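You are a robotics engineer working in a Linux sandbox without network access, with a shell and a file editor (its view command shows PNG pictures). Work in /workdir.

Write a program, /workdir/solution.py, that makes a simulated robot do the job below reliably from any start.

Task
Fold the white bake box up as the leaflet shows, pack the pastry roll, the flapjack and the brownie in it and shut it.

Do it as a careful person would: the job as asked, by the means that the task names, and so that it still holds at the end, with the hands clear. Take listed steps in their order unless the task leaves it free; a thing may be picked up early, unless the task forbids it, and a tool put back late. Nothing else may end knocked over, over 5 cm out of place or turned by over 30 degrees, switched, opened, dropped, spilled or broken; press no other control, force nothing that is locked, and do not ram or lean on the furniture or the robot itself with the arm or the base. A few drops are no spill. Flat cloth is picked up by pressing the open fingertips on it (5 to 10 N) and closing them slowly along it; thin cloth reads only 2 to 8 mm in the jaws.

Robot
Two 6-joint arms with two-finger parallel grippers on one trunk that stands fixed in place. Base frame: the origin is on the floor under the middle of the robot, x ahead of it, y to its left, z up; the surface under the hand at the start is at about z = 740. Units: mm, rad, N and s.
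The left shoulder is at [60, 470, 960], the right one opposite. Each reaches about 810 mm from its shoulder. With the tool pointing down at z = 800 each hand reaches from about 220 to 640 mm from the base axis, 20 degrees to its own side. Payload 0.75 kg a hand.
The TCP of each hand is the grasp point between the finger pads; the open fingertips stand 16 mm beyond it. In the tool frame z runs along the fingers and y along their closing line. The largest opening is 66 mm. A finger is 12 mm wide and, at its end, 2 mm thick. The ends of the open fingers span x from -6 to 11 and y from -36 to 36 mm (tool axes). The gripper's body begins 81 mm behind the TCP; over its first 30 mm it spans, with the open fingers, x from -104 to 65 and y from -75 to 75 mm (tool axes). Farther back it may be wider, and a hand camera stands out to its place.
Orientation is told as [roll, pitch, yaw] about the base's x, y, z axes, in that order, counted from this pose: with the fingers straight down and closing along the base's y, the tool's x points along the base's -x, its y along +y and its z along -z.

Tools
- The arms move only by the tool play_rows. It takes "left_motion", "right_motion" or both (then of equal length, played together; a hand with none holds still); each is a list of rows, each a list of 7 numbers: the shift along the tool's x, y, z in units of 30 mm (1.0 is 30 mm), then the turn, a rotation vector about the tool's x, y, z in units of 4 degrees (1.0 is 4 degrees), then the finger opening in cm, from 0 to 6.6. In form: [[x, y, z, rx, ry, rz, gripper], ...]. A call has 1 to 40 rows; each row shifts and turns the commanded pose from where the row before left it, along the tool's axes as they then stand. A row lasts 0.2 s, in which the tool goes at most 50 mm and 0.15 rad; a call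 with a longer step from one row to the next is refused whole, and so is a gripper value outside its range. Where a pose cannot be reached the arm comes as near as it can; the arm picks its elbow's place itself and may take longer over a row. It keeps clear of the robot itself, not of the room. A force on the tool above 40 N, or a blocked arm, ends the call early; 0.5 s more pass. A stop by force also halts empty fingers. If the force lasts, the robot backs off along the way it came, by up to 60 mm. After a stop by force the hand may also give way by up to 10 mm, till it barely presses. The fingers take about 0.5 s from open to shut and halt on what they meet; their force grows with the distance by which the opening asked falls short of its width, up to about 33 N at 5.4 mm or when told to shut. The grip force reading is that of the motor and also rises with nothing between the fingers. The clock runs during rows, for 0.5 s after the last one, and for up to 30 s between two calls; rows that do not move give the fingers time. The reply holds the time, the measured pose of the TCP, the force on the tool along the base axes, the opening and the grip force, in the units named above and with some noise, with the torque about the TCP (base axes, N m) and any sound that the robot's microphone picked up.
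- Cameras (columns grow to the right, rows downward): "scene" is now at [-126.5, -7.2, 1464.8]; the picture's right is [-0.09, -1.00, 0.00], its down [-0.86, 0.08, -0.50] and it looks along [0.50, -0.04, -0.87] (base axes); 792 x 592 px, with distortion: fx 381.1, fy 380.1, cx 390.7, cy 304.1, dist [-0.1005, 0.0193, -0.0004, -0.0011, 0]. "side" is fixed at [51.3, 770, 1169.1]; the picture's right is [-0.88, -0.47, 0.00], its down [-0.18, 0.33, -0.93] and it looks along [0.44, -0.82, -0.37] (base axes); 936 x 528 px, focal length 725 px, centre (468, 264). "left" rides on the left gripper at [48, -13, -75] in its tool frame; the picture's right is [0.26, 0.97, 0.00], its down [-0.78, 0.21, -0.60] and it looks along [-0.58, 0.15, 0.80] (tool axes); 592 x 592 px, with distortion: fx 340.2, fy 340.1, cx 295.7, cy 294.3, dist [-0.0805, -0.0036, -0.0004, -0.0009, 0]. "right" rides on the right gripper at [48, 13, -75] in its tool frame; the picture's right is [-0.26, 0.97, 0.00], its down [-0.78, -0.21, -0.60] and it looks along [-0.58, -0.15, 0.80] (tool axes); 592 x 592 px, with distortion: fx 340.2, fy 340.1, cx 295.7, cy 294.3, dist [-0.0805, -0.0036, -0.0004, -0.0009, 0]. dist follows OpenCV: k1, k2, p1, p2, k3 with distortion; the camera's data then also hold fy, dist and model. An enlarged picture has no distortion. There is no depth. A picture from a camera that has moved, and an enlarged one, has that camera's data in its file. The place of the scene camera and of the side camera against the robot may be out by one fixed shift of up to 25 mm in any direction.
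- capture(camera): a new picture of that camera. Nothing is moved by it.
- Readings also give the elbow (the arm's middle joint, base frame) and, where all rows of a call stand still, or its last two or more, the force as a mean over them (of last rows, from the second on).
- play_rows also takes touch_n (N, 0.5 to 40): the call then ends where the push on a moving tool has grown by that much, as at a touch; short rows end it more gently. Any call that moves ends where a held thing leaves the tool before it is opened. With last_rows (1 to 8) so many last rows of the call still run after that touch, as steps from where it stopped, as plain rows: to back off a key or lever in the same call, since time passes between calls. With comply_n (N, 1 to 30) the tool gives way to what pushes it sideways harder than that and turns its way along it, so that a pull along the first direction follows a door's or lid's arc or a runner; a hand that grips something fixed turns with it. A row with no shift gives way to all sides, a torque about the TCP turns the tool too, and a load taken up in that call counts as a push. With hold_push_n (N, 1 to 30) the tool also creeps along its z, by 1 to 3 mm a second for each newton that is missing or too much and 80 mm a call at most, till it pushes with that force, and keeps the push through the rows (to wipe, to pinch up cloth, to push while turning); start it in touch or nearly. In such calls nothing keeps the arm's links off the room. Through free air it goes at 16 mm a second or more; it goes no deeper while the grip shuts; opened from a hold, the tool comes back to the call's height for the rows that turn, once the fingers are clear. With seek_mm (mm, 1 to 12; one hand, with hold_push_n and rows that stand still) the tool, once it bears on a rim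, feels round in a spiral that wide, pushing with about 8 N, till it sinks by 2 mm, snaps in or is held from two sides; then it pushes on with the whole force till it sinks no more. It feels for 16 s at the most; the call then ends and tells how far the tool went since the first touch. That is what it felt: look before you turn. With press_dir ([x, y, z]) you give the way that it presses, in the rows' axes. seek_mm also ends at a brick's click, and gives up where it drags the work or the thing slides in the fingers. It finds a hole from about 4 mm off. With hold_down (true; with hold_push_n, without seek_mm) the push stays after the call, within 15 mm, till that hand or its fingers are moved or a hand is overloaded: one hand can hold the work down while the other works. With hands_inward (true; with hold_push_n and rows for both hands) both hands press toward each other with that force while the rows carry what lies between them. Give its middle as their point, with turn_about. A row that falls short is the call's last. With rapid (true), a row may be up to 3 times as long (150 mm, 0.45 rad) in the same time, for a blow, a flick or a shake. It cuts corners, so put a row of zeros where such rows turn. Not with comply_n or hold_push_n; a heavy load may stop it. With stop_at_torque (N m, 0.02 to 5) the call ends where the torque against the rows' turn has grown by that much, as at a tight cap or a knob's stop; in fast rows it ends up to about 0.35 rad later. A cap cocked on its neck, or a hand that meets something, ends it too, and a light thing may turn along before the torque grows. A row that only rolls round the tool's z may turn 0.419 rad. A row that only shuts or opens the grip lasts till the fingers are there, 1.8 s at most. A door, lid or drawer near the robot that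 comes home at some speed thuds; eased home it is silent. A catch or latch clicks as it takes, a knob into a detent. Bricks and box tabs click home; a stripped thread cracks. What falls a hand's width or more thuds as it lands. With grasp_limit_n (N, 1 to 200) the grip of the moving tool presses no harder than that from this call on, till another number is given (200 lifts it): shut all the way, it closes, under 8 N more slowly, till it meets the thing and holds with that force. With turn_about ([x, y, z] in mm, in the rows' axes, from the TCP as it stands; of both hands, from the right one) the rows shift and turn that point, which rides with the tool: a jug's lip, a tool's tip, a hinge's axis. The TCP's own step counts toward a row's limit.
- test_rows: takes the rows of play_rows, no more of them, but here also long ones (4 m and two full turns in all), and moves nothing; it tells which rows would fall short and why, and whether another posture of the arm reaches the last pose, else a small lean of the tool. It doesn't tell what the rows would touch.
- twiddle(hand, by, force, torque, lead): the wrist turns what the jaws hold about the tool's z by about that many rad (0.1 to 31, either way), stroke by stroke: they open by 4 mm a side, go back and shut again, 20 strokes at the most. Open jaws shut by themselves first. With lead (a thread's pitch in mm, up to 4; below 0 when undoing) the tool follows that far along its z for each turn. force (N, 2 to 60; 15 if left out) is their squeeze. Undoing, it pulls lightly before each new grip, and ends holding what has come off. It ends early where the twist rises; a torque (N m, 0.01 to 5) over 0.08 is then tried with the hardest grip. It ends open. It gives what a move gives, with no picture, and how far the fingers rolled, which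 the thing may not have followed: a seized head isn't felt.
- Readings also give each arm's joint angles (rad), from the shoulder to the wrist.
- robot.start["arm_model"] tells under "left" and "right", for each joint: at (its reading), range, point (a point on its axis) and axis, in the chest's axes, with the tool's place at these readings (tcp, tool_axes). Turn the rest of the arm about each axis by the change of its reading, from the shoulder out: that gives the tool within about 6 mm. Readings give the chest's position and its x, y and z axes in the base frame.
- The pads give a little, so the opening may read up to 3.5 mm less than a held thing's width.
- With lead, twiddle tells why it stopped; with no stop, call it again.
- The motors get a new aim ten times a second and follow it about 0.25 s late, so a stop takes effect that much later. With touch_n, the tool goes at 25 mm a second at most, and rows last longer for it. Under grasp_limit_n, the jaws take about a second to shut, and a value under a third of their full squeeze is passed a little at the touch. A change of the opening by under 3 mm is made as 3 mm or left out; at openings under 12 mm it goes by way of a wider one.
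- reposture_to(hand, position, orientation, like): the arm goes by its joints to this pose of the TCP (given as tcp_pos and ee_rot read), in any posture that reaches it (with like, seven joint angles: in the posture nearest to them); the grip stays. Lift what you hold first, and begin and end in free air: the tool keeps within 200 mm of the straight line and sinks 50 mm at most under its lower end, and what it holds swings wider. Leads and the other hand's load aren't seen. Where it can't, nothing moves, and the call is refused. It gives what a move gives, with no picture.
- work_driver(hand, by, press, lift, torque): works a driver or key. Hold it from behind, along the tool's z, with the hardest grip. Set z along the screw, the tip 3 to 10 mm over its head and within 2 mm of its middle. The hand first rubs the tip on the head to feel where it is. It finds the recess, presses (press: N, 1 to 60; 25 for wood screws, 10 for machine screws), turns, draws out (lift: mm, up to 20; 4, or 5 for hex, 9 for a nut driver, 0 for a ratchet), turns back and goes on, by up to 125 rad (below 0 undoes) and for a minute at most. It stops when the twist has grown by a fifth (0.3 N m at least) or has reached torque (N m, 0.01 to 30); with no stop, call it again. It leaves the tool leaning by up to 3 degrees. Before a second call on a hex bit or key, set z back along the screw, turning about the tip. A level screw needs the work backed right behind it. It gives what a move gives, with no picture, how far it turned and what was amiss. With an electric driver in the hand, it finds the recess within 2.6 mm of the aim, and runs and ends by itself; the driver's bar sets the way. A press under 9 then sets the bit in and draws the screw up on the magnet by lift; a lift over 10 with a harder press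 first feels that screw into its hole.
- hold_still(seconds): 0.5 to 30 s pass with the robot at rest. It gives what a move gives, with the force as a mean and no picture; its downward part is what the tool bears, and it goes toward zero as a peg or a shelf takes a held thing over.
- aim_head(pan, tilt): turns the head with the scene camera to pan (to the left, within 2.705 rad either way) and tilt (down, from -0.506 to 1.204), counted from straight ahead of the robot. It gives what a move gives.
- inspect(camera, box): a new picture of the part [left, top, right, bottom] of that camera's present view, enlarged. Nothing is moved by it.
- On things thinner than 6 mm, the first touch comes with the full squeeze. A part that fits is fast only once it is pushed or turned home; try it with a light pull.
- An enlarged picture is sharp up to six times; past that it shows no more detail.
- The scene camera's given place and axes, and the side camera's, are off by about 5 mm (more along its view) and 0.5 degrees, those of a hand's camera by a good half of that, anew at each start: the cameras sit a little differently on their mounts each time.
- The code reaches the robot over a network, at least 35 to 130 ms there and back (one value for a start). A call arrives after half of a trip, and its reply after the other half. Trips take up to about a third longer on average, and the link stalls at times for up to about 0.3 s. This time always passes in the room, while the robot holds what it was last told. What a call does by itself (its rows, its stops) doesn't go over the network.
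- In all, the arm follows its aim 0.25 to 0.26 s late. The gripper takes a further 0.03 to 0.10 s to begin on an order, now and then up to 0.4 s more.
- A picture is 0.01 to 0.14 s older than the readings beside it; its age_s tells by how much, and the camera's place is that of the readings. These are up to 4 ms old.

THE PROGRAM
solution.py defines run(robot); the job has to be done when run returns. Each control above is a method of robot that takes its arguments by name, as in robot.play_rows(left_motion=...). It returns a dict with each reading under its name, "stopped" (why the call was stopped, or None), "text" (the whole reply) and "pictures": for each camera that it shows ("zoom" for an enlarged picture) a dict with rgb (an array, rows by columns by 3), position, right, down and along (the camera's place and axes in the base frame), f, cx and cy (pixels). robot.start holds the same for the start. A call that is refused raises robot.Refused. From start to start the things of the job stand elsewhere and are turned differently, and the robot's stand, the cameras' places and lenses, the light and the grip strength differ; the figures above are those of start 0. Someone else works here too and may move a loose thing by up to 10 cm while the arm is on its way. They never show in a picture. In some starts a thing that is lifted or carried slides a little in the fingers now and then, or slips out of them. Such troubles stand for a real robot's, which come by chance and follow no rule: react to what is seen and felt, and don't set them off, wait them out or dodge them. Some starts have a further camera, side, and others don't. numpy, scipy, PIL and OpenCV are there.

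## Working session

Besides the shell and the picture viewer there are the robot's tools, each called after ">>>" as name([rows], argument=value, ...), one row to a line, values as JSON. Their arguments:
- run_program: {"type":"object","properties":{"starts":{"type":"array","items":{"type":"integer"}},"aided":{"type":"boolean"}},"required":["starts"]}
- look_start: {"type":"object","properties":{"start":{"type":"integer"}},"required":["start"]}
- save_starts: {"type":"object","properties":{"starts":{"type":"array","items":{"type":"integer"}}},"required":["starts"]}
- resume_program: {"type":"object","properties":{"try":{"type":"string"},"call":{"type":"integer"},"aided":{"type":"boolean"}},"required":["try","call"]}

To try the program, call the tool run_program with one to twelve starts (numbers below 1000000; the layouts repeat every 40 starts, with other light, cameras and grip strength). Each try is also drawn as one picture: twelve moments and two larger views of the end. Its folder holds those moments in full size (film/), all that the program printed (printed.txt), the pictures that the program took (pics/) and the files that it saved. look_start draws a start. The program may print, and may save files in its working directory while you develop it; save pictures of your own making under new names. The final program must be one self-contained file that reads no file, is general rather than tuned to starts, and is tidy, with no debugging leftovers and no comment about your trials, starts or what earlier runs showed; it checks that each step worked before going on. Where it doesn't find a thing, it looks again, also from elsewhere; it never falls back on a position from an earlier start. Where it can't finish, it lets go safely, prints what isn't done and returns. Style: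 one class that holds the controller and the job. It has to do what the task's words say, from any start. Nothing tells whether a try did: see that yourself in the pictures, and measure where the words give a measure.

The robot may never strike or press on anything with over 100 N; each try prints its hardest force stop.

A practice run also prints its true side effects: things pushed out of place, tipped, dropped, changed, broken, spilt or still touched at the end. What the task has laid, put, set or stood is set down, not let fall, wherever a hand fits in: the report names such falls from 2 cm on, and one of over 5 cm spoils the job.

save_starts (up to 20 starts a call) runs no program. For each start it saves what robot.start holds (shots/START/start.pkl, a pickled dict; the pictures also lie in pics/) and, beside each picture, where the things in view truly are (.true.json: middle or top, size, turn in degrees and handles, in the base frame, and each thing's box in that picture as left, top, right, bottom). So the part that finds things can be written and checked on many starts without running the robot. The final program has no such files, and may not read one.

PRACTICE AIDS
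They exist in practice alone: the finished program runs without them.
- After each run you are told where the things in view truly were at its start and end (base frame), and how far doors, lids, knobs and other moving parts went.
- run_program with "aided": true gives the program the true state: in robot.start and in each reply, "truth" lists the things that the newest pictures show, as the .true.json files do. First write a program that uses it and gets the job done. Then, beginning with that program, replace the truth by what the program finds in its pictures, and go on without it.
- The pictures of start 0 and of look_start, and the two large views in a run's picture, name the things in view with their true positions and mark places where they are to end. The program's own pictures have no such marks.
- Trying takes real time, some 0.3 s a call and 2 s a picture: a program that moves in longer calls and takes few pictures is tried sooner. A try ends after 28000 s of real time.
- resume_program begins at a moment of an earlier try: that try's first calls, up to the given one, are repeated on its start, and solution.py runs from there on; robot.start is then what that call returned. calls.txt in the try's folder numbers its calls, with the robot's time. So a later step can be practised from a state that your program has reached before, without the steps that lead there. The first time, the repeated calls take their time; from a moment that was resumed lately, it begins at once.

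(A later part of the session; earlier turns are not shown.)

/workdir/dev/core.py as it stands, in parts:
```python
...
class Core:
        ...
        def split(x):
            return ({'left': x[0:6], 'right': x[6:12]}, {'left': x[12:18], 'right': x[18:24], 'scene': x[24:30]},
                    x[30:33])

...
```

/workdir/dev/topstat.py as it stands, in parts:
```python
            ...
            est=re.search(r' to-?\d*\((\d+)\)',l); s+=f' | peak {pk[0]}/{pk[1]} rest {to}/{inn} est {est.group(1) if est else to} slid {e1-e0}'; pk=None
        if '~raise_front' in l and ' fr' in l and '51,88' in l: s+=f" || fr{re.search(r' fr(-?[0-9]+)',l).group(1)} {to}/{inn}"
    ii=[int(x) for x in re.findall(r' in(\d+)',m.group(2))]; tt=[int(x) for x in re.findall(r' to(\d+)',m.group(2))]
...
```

```bash
cd /workdir && sed -i "s/'~raise_front' in l/'~lift_front' in l/" dev/topstat.py && python dev/topstat.py 090 085 082 | cut -c1-170; sed -n '/def pry/,/def bend/p' src/p3.py
```

```text
082_start43 | peak 14/14 rest 6/-1 est 6 slid 8 | peak 35/13 rest 16/0 est 16 slid 5 => 109 
082_start59 | peak 28/17 rest 9/5 est 12 slid 6 | peak 38/22 rest 15/9 est 21 slid 5 => 122 POOR
082_start60 | peak 27/16 rest 8/4 est 11 slid 8 | peak 39/19 rest 19/8 est 25 slid 6 => 122 POOR
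082_start61 | peak 14/14 rest 6/-1 est 4 slid 8 | peak 34/16 rest 10/4 est 12 slid 10 => 109 
082_start62 | peak 34/14 rest 16/1 est 16 slid 3 => 110 
082_start63 | peak 29/16 rest 8/5 est 10 slid 10 | peak 33/24 rest 12/10 est 19 slid 10 => 121 POOR
082_start64 | peak 27/16 rest 9/5 est 11 slid 8 | peak 31/29 rest 10/13 est 20 slid 11 => 122 POOR
082_start65 | peak 33/14 rest 16/1 est 16 slid 5 => 110 
082_start66 | peak 31/14 rest 15/1 est 15 slid 6 => 108 
082_start67 | peak 14/14 rest 5/-1 est 4 slid 8 | peak 31/15 rest 12/3 est 12 slid 6 => 110 
082_start68 | peak 16/14 rest 7/-1 est 5 slid 7 | peak 31/17 rest 12/5 est 14 slid 11 => 109 
082_start69 | peak 32/14 rest 15/1 est 15 slid 4 => 109 
085_start42 | peak 27/17 rest 10/6 est 14 slid 8 || fr89 17/10 => 109 
085_start44 | peak 16/14 rest 7/-1 est 5 slid 5 | peak 37/14 rest 14/0 est 13 slid 6 || fr88 25/4 => 110 
085_start70 | peak 28/16 rest 9/5 est 12 slid 6 || fr90 18/9 => 110 
085_start71 | peak 26/14 rest 6/-1 est 6 slid 8 | peak 32/16 rest 10/4 est 13 slid 8 || fr90 21/7 => 114 
085_start72 | peak 15/14 rest 9/-1 est 9 slid 7 | peak 35/14 rest 13/0 est 11 slid 7 || fr81 37/5 => 110 
085_start73 | peak 34/14 rest 16/1 est 16 slid 3 || fr88 23/4 => 110 
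085_start74 | peak 14/14 rest 6/-1 est 6 slid 5 | peak 31/17 rest 12/5 est 16 slid 7 || fr88 21/8 => 110 
085_start75 | peak 31/14 rest 14/1 est 14 slid 3 || fr88 22/4 => 110 
085_start76 | peak 15/14 rest 7/-1 est 5 slid 5 | peak 28/19 rest 8/8 est 13 slid 8 || fr89 17/12 => 109 
085_start77 | peak 34/14 rest 16/1 est 16 slid 3 || fr85 24/5 => 109 
085_start78 | peak 15/14 rest 6/-1 est 4 slid 9 | peak 35/14 rest 16/1 est 16 slid 5 || fr87 24/4 => 110 
085_start79 | peak 34/15 rest 16/1 est 16 slid 4 || fr87 24/4 => 109 
090_start103 | peak 15/14 rest 5/-1 est 3 slid 6 | peak 26/22 rest 7/10 est 14 slid 8 || fr89 15/14 => 122 POOR
090_start105 | peak 28/17 rest 7/7 est 12 slid 8 || fr89 17/11 => 108 
090_start108 | peak 16/14 rest 9/-1 est 6 slid 4 | peak 35/14 rest 11/0 est 10 slid 10 || fr88 24/4 => 109 
090_start109 | peak 33/14 rest 16/1 est 16 slid 1 || fr90 23/4 => 110 
090_start80 | peak 34/14 rest 16/1 est 16 slid 1 || fr88 23/4 => 111 
090_start81 | peak 16/14 rest 9/-1 est 7 slid 5 | peak 42/13 rest 21/1 est 21 slid 4 || fr76 48/7 => 109 
090_start82 | peak 15/14 rest 8/-1 est 6 slid 8 | peak 30/20 rest 9/9 est 14 slid 11 || fr85 23/14 => 123 POOR
090_start83 | peak 15/14 rest 8/-1 est 5 slid 5 | peak 32/16 rest 11/5 est 14 slid 10 || fr84 23/10 => 110 
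090_start84 | peak 15/14 rest 8/-1 est 8 slid 5 | peak 31/22 rest 8/10 est 16 slid 12 || fr85 27/16 => 122 POOR
090_start85 | peak 28/14 rest 9/3 est 11 slid 8 || fr88 18/7 => 109 
090_start86 | peak 33/14 rest 15/1 est 15 slid 6 || fr90 22/4 => 109 
090_start87 | peak 33/14 rest 15/1 est 15 slid 4 || fr90 22/4 => 110 
    def pry(self, name, flip, misses):
        """One fingertip stands on the card by the hinge; the other pinches the free edge and rolls it up."""
        at, way, length = self.hinge(name)
        angle = self.angle[name]
        width = min(66, length * cos(angle) + 19)
        gap = min(7.5, (width - length * cos(angle)) / 2)
        foot, inward = at + way * (length * cos(angle) + gap - width), -rz(self.box[2]) @ way
        level = (0.7, 1.5, -0.1, 2.3, -0.9)[misses % 5] - np.degrees(CARD / width)

        def pose(roll, width, opening=None):
            return self.stand(foot, bearing(way), roll, width, flip, opening)

        def load(roll):
            return 3 * inward - (10.5 + 2 * sin(roll)) * EZ

        def holds():
            return angle > 16 or self.last['right_finger_force'] > 2

        self.land(RIGHT, pose(level, width), 8)
        limit = min(self.reach(lambda r: pose(r, 40), range(0, 54, 2)) - 2, 40 if name == 'top' else 20 + 6 * angle)
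        self.move(RIGHT, pose(level, width - gap, width - gap - 7), (), (None, None, None, 3 * inward - 9 * EZ),
                  grasp_limit_n=8)
        if holds():
            now, roll = self.opening(RIGHT), 7
            self.expect(name, angle + 8, 15)
            self.move(RIGHT, (*pose(3, now, now - 7), load(0)), pose(roll, now, now - 7),
                      spin=0.1 if angle < 6 else 0.2)
            while holds() and roll < limit and self.opening(RIGHT) > gap + length * cos(80 - roll):
                now, roll = self.opening(RIGHT), min(roll + 15, limit)
                self.move(RIGHT, (*pose(roll, now - 2, now - 9), load(roll)), spin=0.22)
            if holds():
                self.wait(4)
            now = self.opening(RIGHT)
            self.expect(name, max(angle + 15 * (angle > 16), 0.55 * (angle + 1.2 * roll) - 2), 12)
            self.move(RIGHT, (*pose(roll / 2, now, now - 4), -7 * EZ))
            self.move(RIGHT, (*pose(roll / 2, width), -2 * EZ), speed=15)
        self.squeeze(RIGHT, width)
        self.move(RIGHT, (*pose(0, width), ZERO))

    def bend(self, name, flip, peak):
```

```bash
cd /workdir && cat > dev/seatstat.py <<'E'
import re,glob,sys
for r in sorted(sum((glob.glob(f'/workdir/runs/{p}_*') for p in sys.argv[1:]),[])):
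    try: L=open(r+'/log.txt').read(); T={int(l.split()[0]):l for l in open(r+'/trace.txt')}
    except: continue
    m=re.search(r'=== 10 (.*?)(=== 11|$)',L,re.S)
    if not m: continue
    s=r.split('/')[-1][4:].replace('start',''); to=0
    for l in m.group(1).split('\n'):
        a=re.search(r' to(-?\d+)',l)
        if a: to=int(a.group(1))
        if 'click' in l: s+=' CLICK'
        if 'STOP' in l and 'force' in l: s+=' STOP'
        if 'try (fold_front' in l: s+=' ||'
        if '<bear_down' in l:
            c=int(re.search(r'\[(\d+)\]',l).group(1)); F=re.search(r' F (\S+)',T.get(c,' F 0,0,0')).group(1); f=sum(float(x)**2 for x in F.split(','))**.5
            s+=f" {'L' if 'land<bear' in l else ''}{f:.0f}:{to}"
    e=re.findall(r' to(\d+)',L); print(s,'end',e[-1])
E
python dev/seatstat.py 082 085 090
```

```text
43 CLICK L16:80 8:80 || L23:82 25:85 31:90 33:90 8:90 end 90
59 L20:59 28:61 29:61 CLICK 35:80 7:80 || L22:78 31:84 27:87 30:89 7:89 end 85
60 L26:61 28:61 29:61 36:61 STOP 7:61 11:61 L15:61 28:62 32:62 32:62 STOP 7:66 14:66 L12:66 25:66 25:66 STOP 9:66 6:66 L21:60 25:60 27:62 38:71 CLICK 38:80 STOP 7:80 || L18:80 30:83 29:87 35:89 7:89 end 86
61 CLICK L21:81 8:81 || L23:83 22:86 34:90 30:90 8:90 end 90
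62 CLICK L25:80 7:80 || L20:82 31:89 31:89 33:89 8:89 end 90
63 L16:60 32:60 33:62 36:68 CLICK 38:80 8:80 || L16:79 24:79 26:82 33:85 8:85 end 85
64 L20:59 30:61 30:61 32:79 CLICK STOP 7:82 11:82 || L22:80 31:85 27:89 31:89 6:89 end 86
65 L18:74 CLICK 27:80 8:80 || L21:82 27:88 33:88 32:90 7:90 end 90
66 L12:72 15:74 CLICK 34:80 8:80 || L25:85 33:93 34:93 40:95 8:95 end 94
67 CLICK L21:80 7:80 || L23:83 26:88 32:90 35:90 8:90 end 88
68 CLICK L16:81 10:81 || L16:83 26:89 29:89 35:91 8:91 end 89
69 CLICK L28:83 22:83 || L20:84 29:89 36:89 STOP 5:91 7:91 end 88
42 CLICK L25:82 7:82 || L19:84 26:90 36:90 STOP 4:90 8:90 end 89
44 L20:74 CLICK 25:81 8:81 || L19:81 23:86 29:90 31:90 7:90 end 90
70 STOP L28:72 24:76 32:78 CLICK STOP 7:81 9:81 || L16:80 24:86 36:89 33:89 9:89 end 90
71 L24:66 26:66 34:72 CLICK 37:80 6:80 || L17:80 32:88 31:88 34:88 7:88 end 88
72 L21:76 CLICK 23:82 5:82 || L13:84 24:90 29:90 31:90 8:90 end 88
73 L20:71 CLICK 22:81 7:81 || L20:82 23:84 35:90 36:90 6:90 end 88
74 CLICK L22:81 24:81 || L20:83 30:90 31:90 37:90 6:90 end 90
75 STOP L16:73 CLICK 22:81 10:81 || L20:81 26:89 31:89 34:91 8:91 end 89
76 CLICK L16:81 6:81 || L22:83 28:89 28:89 31:89 7:89 end 90
77 STOP L17:74 CLICK 32:81 8:81 || L23:83 24:85 31:89 39:89 7:89 end 90
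78 L14:75 CLICK 34:82 7:82 || L18:82 24:86 31:90 32:90 7:90 end 89
79 CLICK L18:80 7:80 || L17:80 28:85 28:90 34:90 6:90 end 89
103 L28:59 34:62 27:64 34:75 CLICK STOP 0:80 24:80 || L14:79 23:79 25:79 7:79 end 78
105 L14:73 CLICK 28:82 6:82 || L22:83 25:88 33:90 6:90 end 90
108 CLICK L26:80 8:80 || L15:80 23:85 27:90 8:90 end 90
109 CLICK L25:81 7:81 || L18:83 34:90 34:90 8:90 end 90
80 L22:72 CLICK 28:81 8:81 || L18:80 22:88 32:88 7:88 end 89
81 L20:79 CLICK 25:79 6:79 || L16:80 22:85 29:90 7:90 end 90
82 L15:59 22:60 26:60 STOP 7:77 6:77 L16:77 CLICK 29:80 7:80 || L19:79 24:79 28:81 7:81 end 80
83 CLICK L23:80 9:80 || L18:83 30:89 32:89 9:89 end 88
84 L22:59 31:61 35:61 CLICK 37:80 19:80 || L18:79 25:83 39:90 7:90 end 85
85 STOP L19:73 CLICK 22:81 9:81 || L20:81 26:85 32:90 7:90 end 88
86 L22:79 CLICK 33:79 9:81 || L15:81 32:90 31:90 13:90 end 90
87 CLICK L26:80 7:80 || L15:80 26:86 33:90 6:90 end 90
```

```bash
cd /workdir && awk '/shut the lid/{f=1} f' runs/090_start83/log.txt | sed 's/box [-0-9,]* err//' | cut -c1-170 | head -42; echo; awk '/shut the lid/{f=1} f' runs/090_start80/log.txt | sed 's/box [-0-9,]* err//' | cut -c1-170 | sed -n 14,36p; grep -h "truly" runs/090_start*/log.txt | awk '/br -?[0-9],-[0-9]*,/' | awk '!s[$4 $6]++' | head -14
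```

```text
[938] === 18 shut the lid t=2113
[938] * try (shut)
[941]     ~swing<travel:  -4,-3,-0.3 | l 0,102,90 lag 1,-3,0 w40 g0
[942]     ~sweep_lid<shut_lid:  -6,2,-1.0 | l 0,77,40 lag 1,-3,0 w40 g0
[947]     ~swing<sweep_lid:  -6,2,-1.0 | r 0,-295,109 lag -0,-2,-0 w0 g25
[948]     ~sweep_lid<shut_lid:  -6,2,-1.0 | r 0,-235,69 lag -0,-2,0 w0 g25
[952]     ~press<sweep_lid:  -6,2,-1.0 | r -0,-225,86 lag 1,-1,1 w0 g25
[953]     ~press<sweep_lid:  -6,2,-1.0 li6 | r -0,-133,156 lag 1,-1,1 w0 g26
[954]     ~press<sweep_lid:  -6,2,-1.0 | r -0,-76,162 lag 1,-0,2 w0 g25
[955]     ~press<sweep_lid:  -6,2,-1.0 li11 | r -0,-54,157 lag 2,-2,3 w0 g25
[956]     ~press<sweep_lid:  -4,-1,-0.8 li22 | r 0,-33,146 lag 0,-2,2 w0 g25
[957]     ~press<sweep_lid:  -4,-1,-0.9 ba90 li33 | r 0,-20,132 lag -1,-1,2 w0 g26
[958]     ~press<sweep_lid:  -4,-1,-1.0 li45 | r -0,-9,115 lag 0,1,3 w0 g26
[959]     ~press<sweep_lid:  -4,-1,-1.0 li43 | r -0,-41,85 lag 2,0,3 w0 g25
[960]     ~press<sweep_lid:  -4,-1,-1.1 to88 in91 | r 0,-71,66 lag 2,1,3 w65 g0
[961]     ~press<sweep_lid:  -4,-1,-1.1 | r 0,-66,61 lag 3,-1,2 w65 g0
[962]     ~press<tuck_flap:  -4,-1,-1.1 li45 | r -0,-56,62 lag 2,-3,0 w62 g0
[963]     ~press<tuck_flap:  -4,-1,-1.1 li53 | r 0,-53,60 lag 1,-4,-0 w62 g0
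[964]     ~tuck_flap<shut_lid:  -3,-3,-0.9 | l -0,59,139 lag -2,2,-0 w34 g0
[968]   STOP stopped in row 11 (left hand): the force on the tool passed its limit at 40 N (the readings are from after the stop); the commanded pose is now the measured 
[970]     ~tuck_flap<shut_lid:  -10,9,0.0 ba84 li67 | l 3,40,115 lag -0,0,-0 w30 g0
[971]     ~leave_lid<shut_lid:  -10,10,-0.0 ba89 li58 | l 3,61,171 lag -0,1,-0 w33 g0
[972]     ~leave_lid<shut_lid:  -10,10,-0.0 ba86 li49 | r 2,-74,68 lag 0,-2,0 w62 g0
[973]     ~leave_lid<shut_lid:  -11,9,-0.0 li35 | r 0,-270,110 lag 0,-1,0 w62 g0
[973] TROUBLE stopped in row 11 (left hand): the force on the tool passed its limit at 40 N (the readings are from after the stop); the commanded pose is now the measured
[975]     ~squeeze<withdraw:  -11,9,-0.0 | l 3,64,168 lag -2,1,-2 w43 g0
[977]     ~squeeze<withdraw:  -11,9,-0.0 | r -0,-271,109 lag -1,-0,0 w66 g0
[978]     ~rise<park:  -11,9,-0.0 | r -0,-271,164 lag -0,-0,-0 w66 g0
[980]     ~swing<park:  -11,9,-0.0 | r -200,-381,210 lag 0,-2,3 w66 g0
[984]     ~swing<park:  -11,10,0.0 ba49 | l 179,609,210 lag -1,-0,2 w66 g0
[987]   look li fl  .85/.86/.85:  -4,-3,-0.7 ba49 li35
[987] * try (shut)
[990]     ~swing<travel:  -4,-3,-0.7 | l -0,102,90 lag 1,-2,-0 w40 g0
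[991]     ~sweep_lid<shut_lid:  -5,0,-0.8 | l 0,77,40 lag 2,-1,-2 w40 g0
[996]     ~swing<sweep_lid:  -5,0,-0.8 | r -0,-190,95 lag 0,1,1 w0 g25
[997]     ~sweep_lid<shut_lid:  -6,0,-0.9 | r -0,-130,55 lag 1,-1,1 w0 g25
[1000]     ~press<sweep_lid:  -6,0,-0.9 | r -0,-111,56 lag 1,-1,0 w0 g25
[1001]     ~press<sweep_lid:  -6,0,-0.9 ba69 li37 | r -0,-85,77 lag 0,-2,0 w0 g26
[1002]     ~press<sweep_lid:  -5,-1,-0.9 ba86 li42 | r -0,-49,88 lag 1,-2,1 w0 g25
[1003]     ~press<sweep_lid:  -5,-1,-0.9 li50 | r 0,-44,83 lag 1,-0,2 w0 g25
[1004]     ~press<sweep_lid:  -5,-1,-0.7 ba83 li56 | r 0,-71,66 lag 1,0,2 w65 g0
[1005]     ~press<sweep_lid:  -5,-1,-0.7 | r -0,-66,61 lag 1,-1,1 w65 g0

[859]     ~press<sweep_lid:  -5,3,0.7 | r 0,-41,85 lag 3,3,4 w0 g22
[860]     ~press<sweep_lid:  -4,3,0.7 in92 | r -0,-71,66 lag 1,1,2 w65 g0
[861]     ~press<sweep_lid:  -4,3,0.7 | r -0,-66,61 lag 2,-0,1 w65 g0
[862]     ~press<tuck_flap:  -4,3,0.7 li51 | r 0,-56,62 lag 1,-3,-1 w62 g0
[863]     ~press<tuck_flap:  -4,3,0.8 li59 | r -0,-53,60 lag 2,-2,-2 w62 g0
[864]     ~tuck_flap<shut_lid:  -2,0,0.7 li58 | l 0,62,134 lag -0,1,-1 w34 g0
[868]     ~tuck_flap<shut_lid:  -2,-1,0.7 fl104 | l -0,34,108 lag 0,2,-0 w34 g2
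[869]     ~tuck_flap<shut_lid:  -2,-1,0.7 ba88 li78 fl108 | l -0,46,71 lag 1,-1,-1 w34 g0
[870]     ~press<tuck_flap:  -2,0,0.7 fl104 | r 0,-50,56 lag -1,-2,-5 w62 g0
[871]     ~press<tuck_flap:  -3,0,0.7 ba90 li76 fl110 | r 0,-48,52 lag -1,-1,0 w62 g0
[872]     ~tuck_flap<shut_lid:  -3,-1,0.8 fl98 | l -0,79,108 lag 0,-1,-0 w37 g0
[873]     ~press<tuck_flap:  -3,-1,0.7 li84 fl95 | r 0,-46,48 lag -0,-1,0 w62 g0
[874]     ~leave_lid<shut_lid:  -3,-1,0.8 | l 0,119,153 lag -2,-1,1 w37 g0
[875]     ~leave_lid<shut_lid:  -3,-1,0.8 ba87 li88 fl91 | r -0,-52,58 lag -1,1,-2 w62 g0
[876]     ~leave_lid<shut_lid:  -3,-1,0.8 | r -0,-270,110 lag -0,-0,0 w62 g0
[878]     ~swing<park:  -3,-1,0.8 | l 173,612,210 lag 1,-1,3 w66 g0
[880]     ~rise<park:  -3,-1,0.8 | r -0,-270,165 lag -1,0,-0 w62 g0
[882]     ~swing<park:  -3,-1,0.8 | r -203,-379,210 lag 1,2,2 w66 g0
[885]   look li  .98/.98/.98:  -3,-1,-0.3 ba87 li(88) fl(88)
[885] * try (shut)
[888]     ~swing<travel:  -3,-1,-0.3 | r 0,50,103 lag 1,2,3 w50 g0
[890]   look  r .98/.99:  -4,-2,-0.3 in92(90) fl91(88)
[891]     ~descend<press_lid:  -4,-2,-0.3 | r -0,50,79 lag 1,3,2 w50 g0
[842]   truly pa -58,-2,2 fl 55,-6,-1 br 2,-15,-1
[881]   truly pa -55,-3,1 fl 57,-2,1 br 3,-13,-90
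[827]   truly pa -61,-2,-0 fl 55,-2,2 br -1,-19,90
[839]   truly pa -59,-8,7 fl 57,-5,-2 br 2,-11,89
[865]   truly pa -58,-12,7 fl 56,-8,-4 br 1,-14,90
[1088]   truly pa -58,-2,-1 fl 58,-3,2 br 5,-10,-90
[938]   truly pa -57,0,-0 fl 57,-5,-0 br 3,-10,1
[890]   truly pa -58,-2,0 fl 58,-3,1 br 1,-12,-1
[902]   truly pa -57,-5,3 fl 55,-7,-1 br 0,-14,0
[947]   truly pa -56,-3,1 fl 58,-6,0 br 3,-21,-90
[923]   truly pa -58,-8,6 fl 55,-3,2 br 1,-13,0
```

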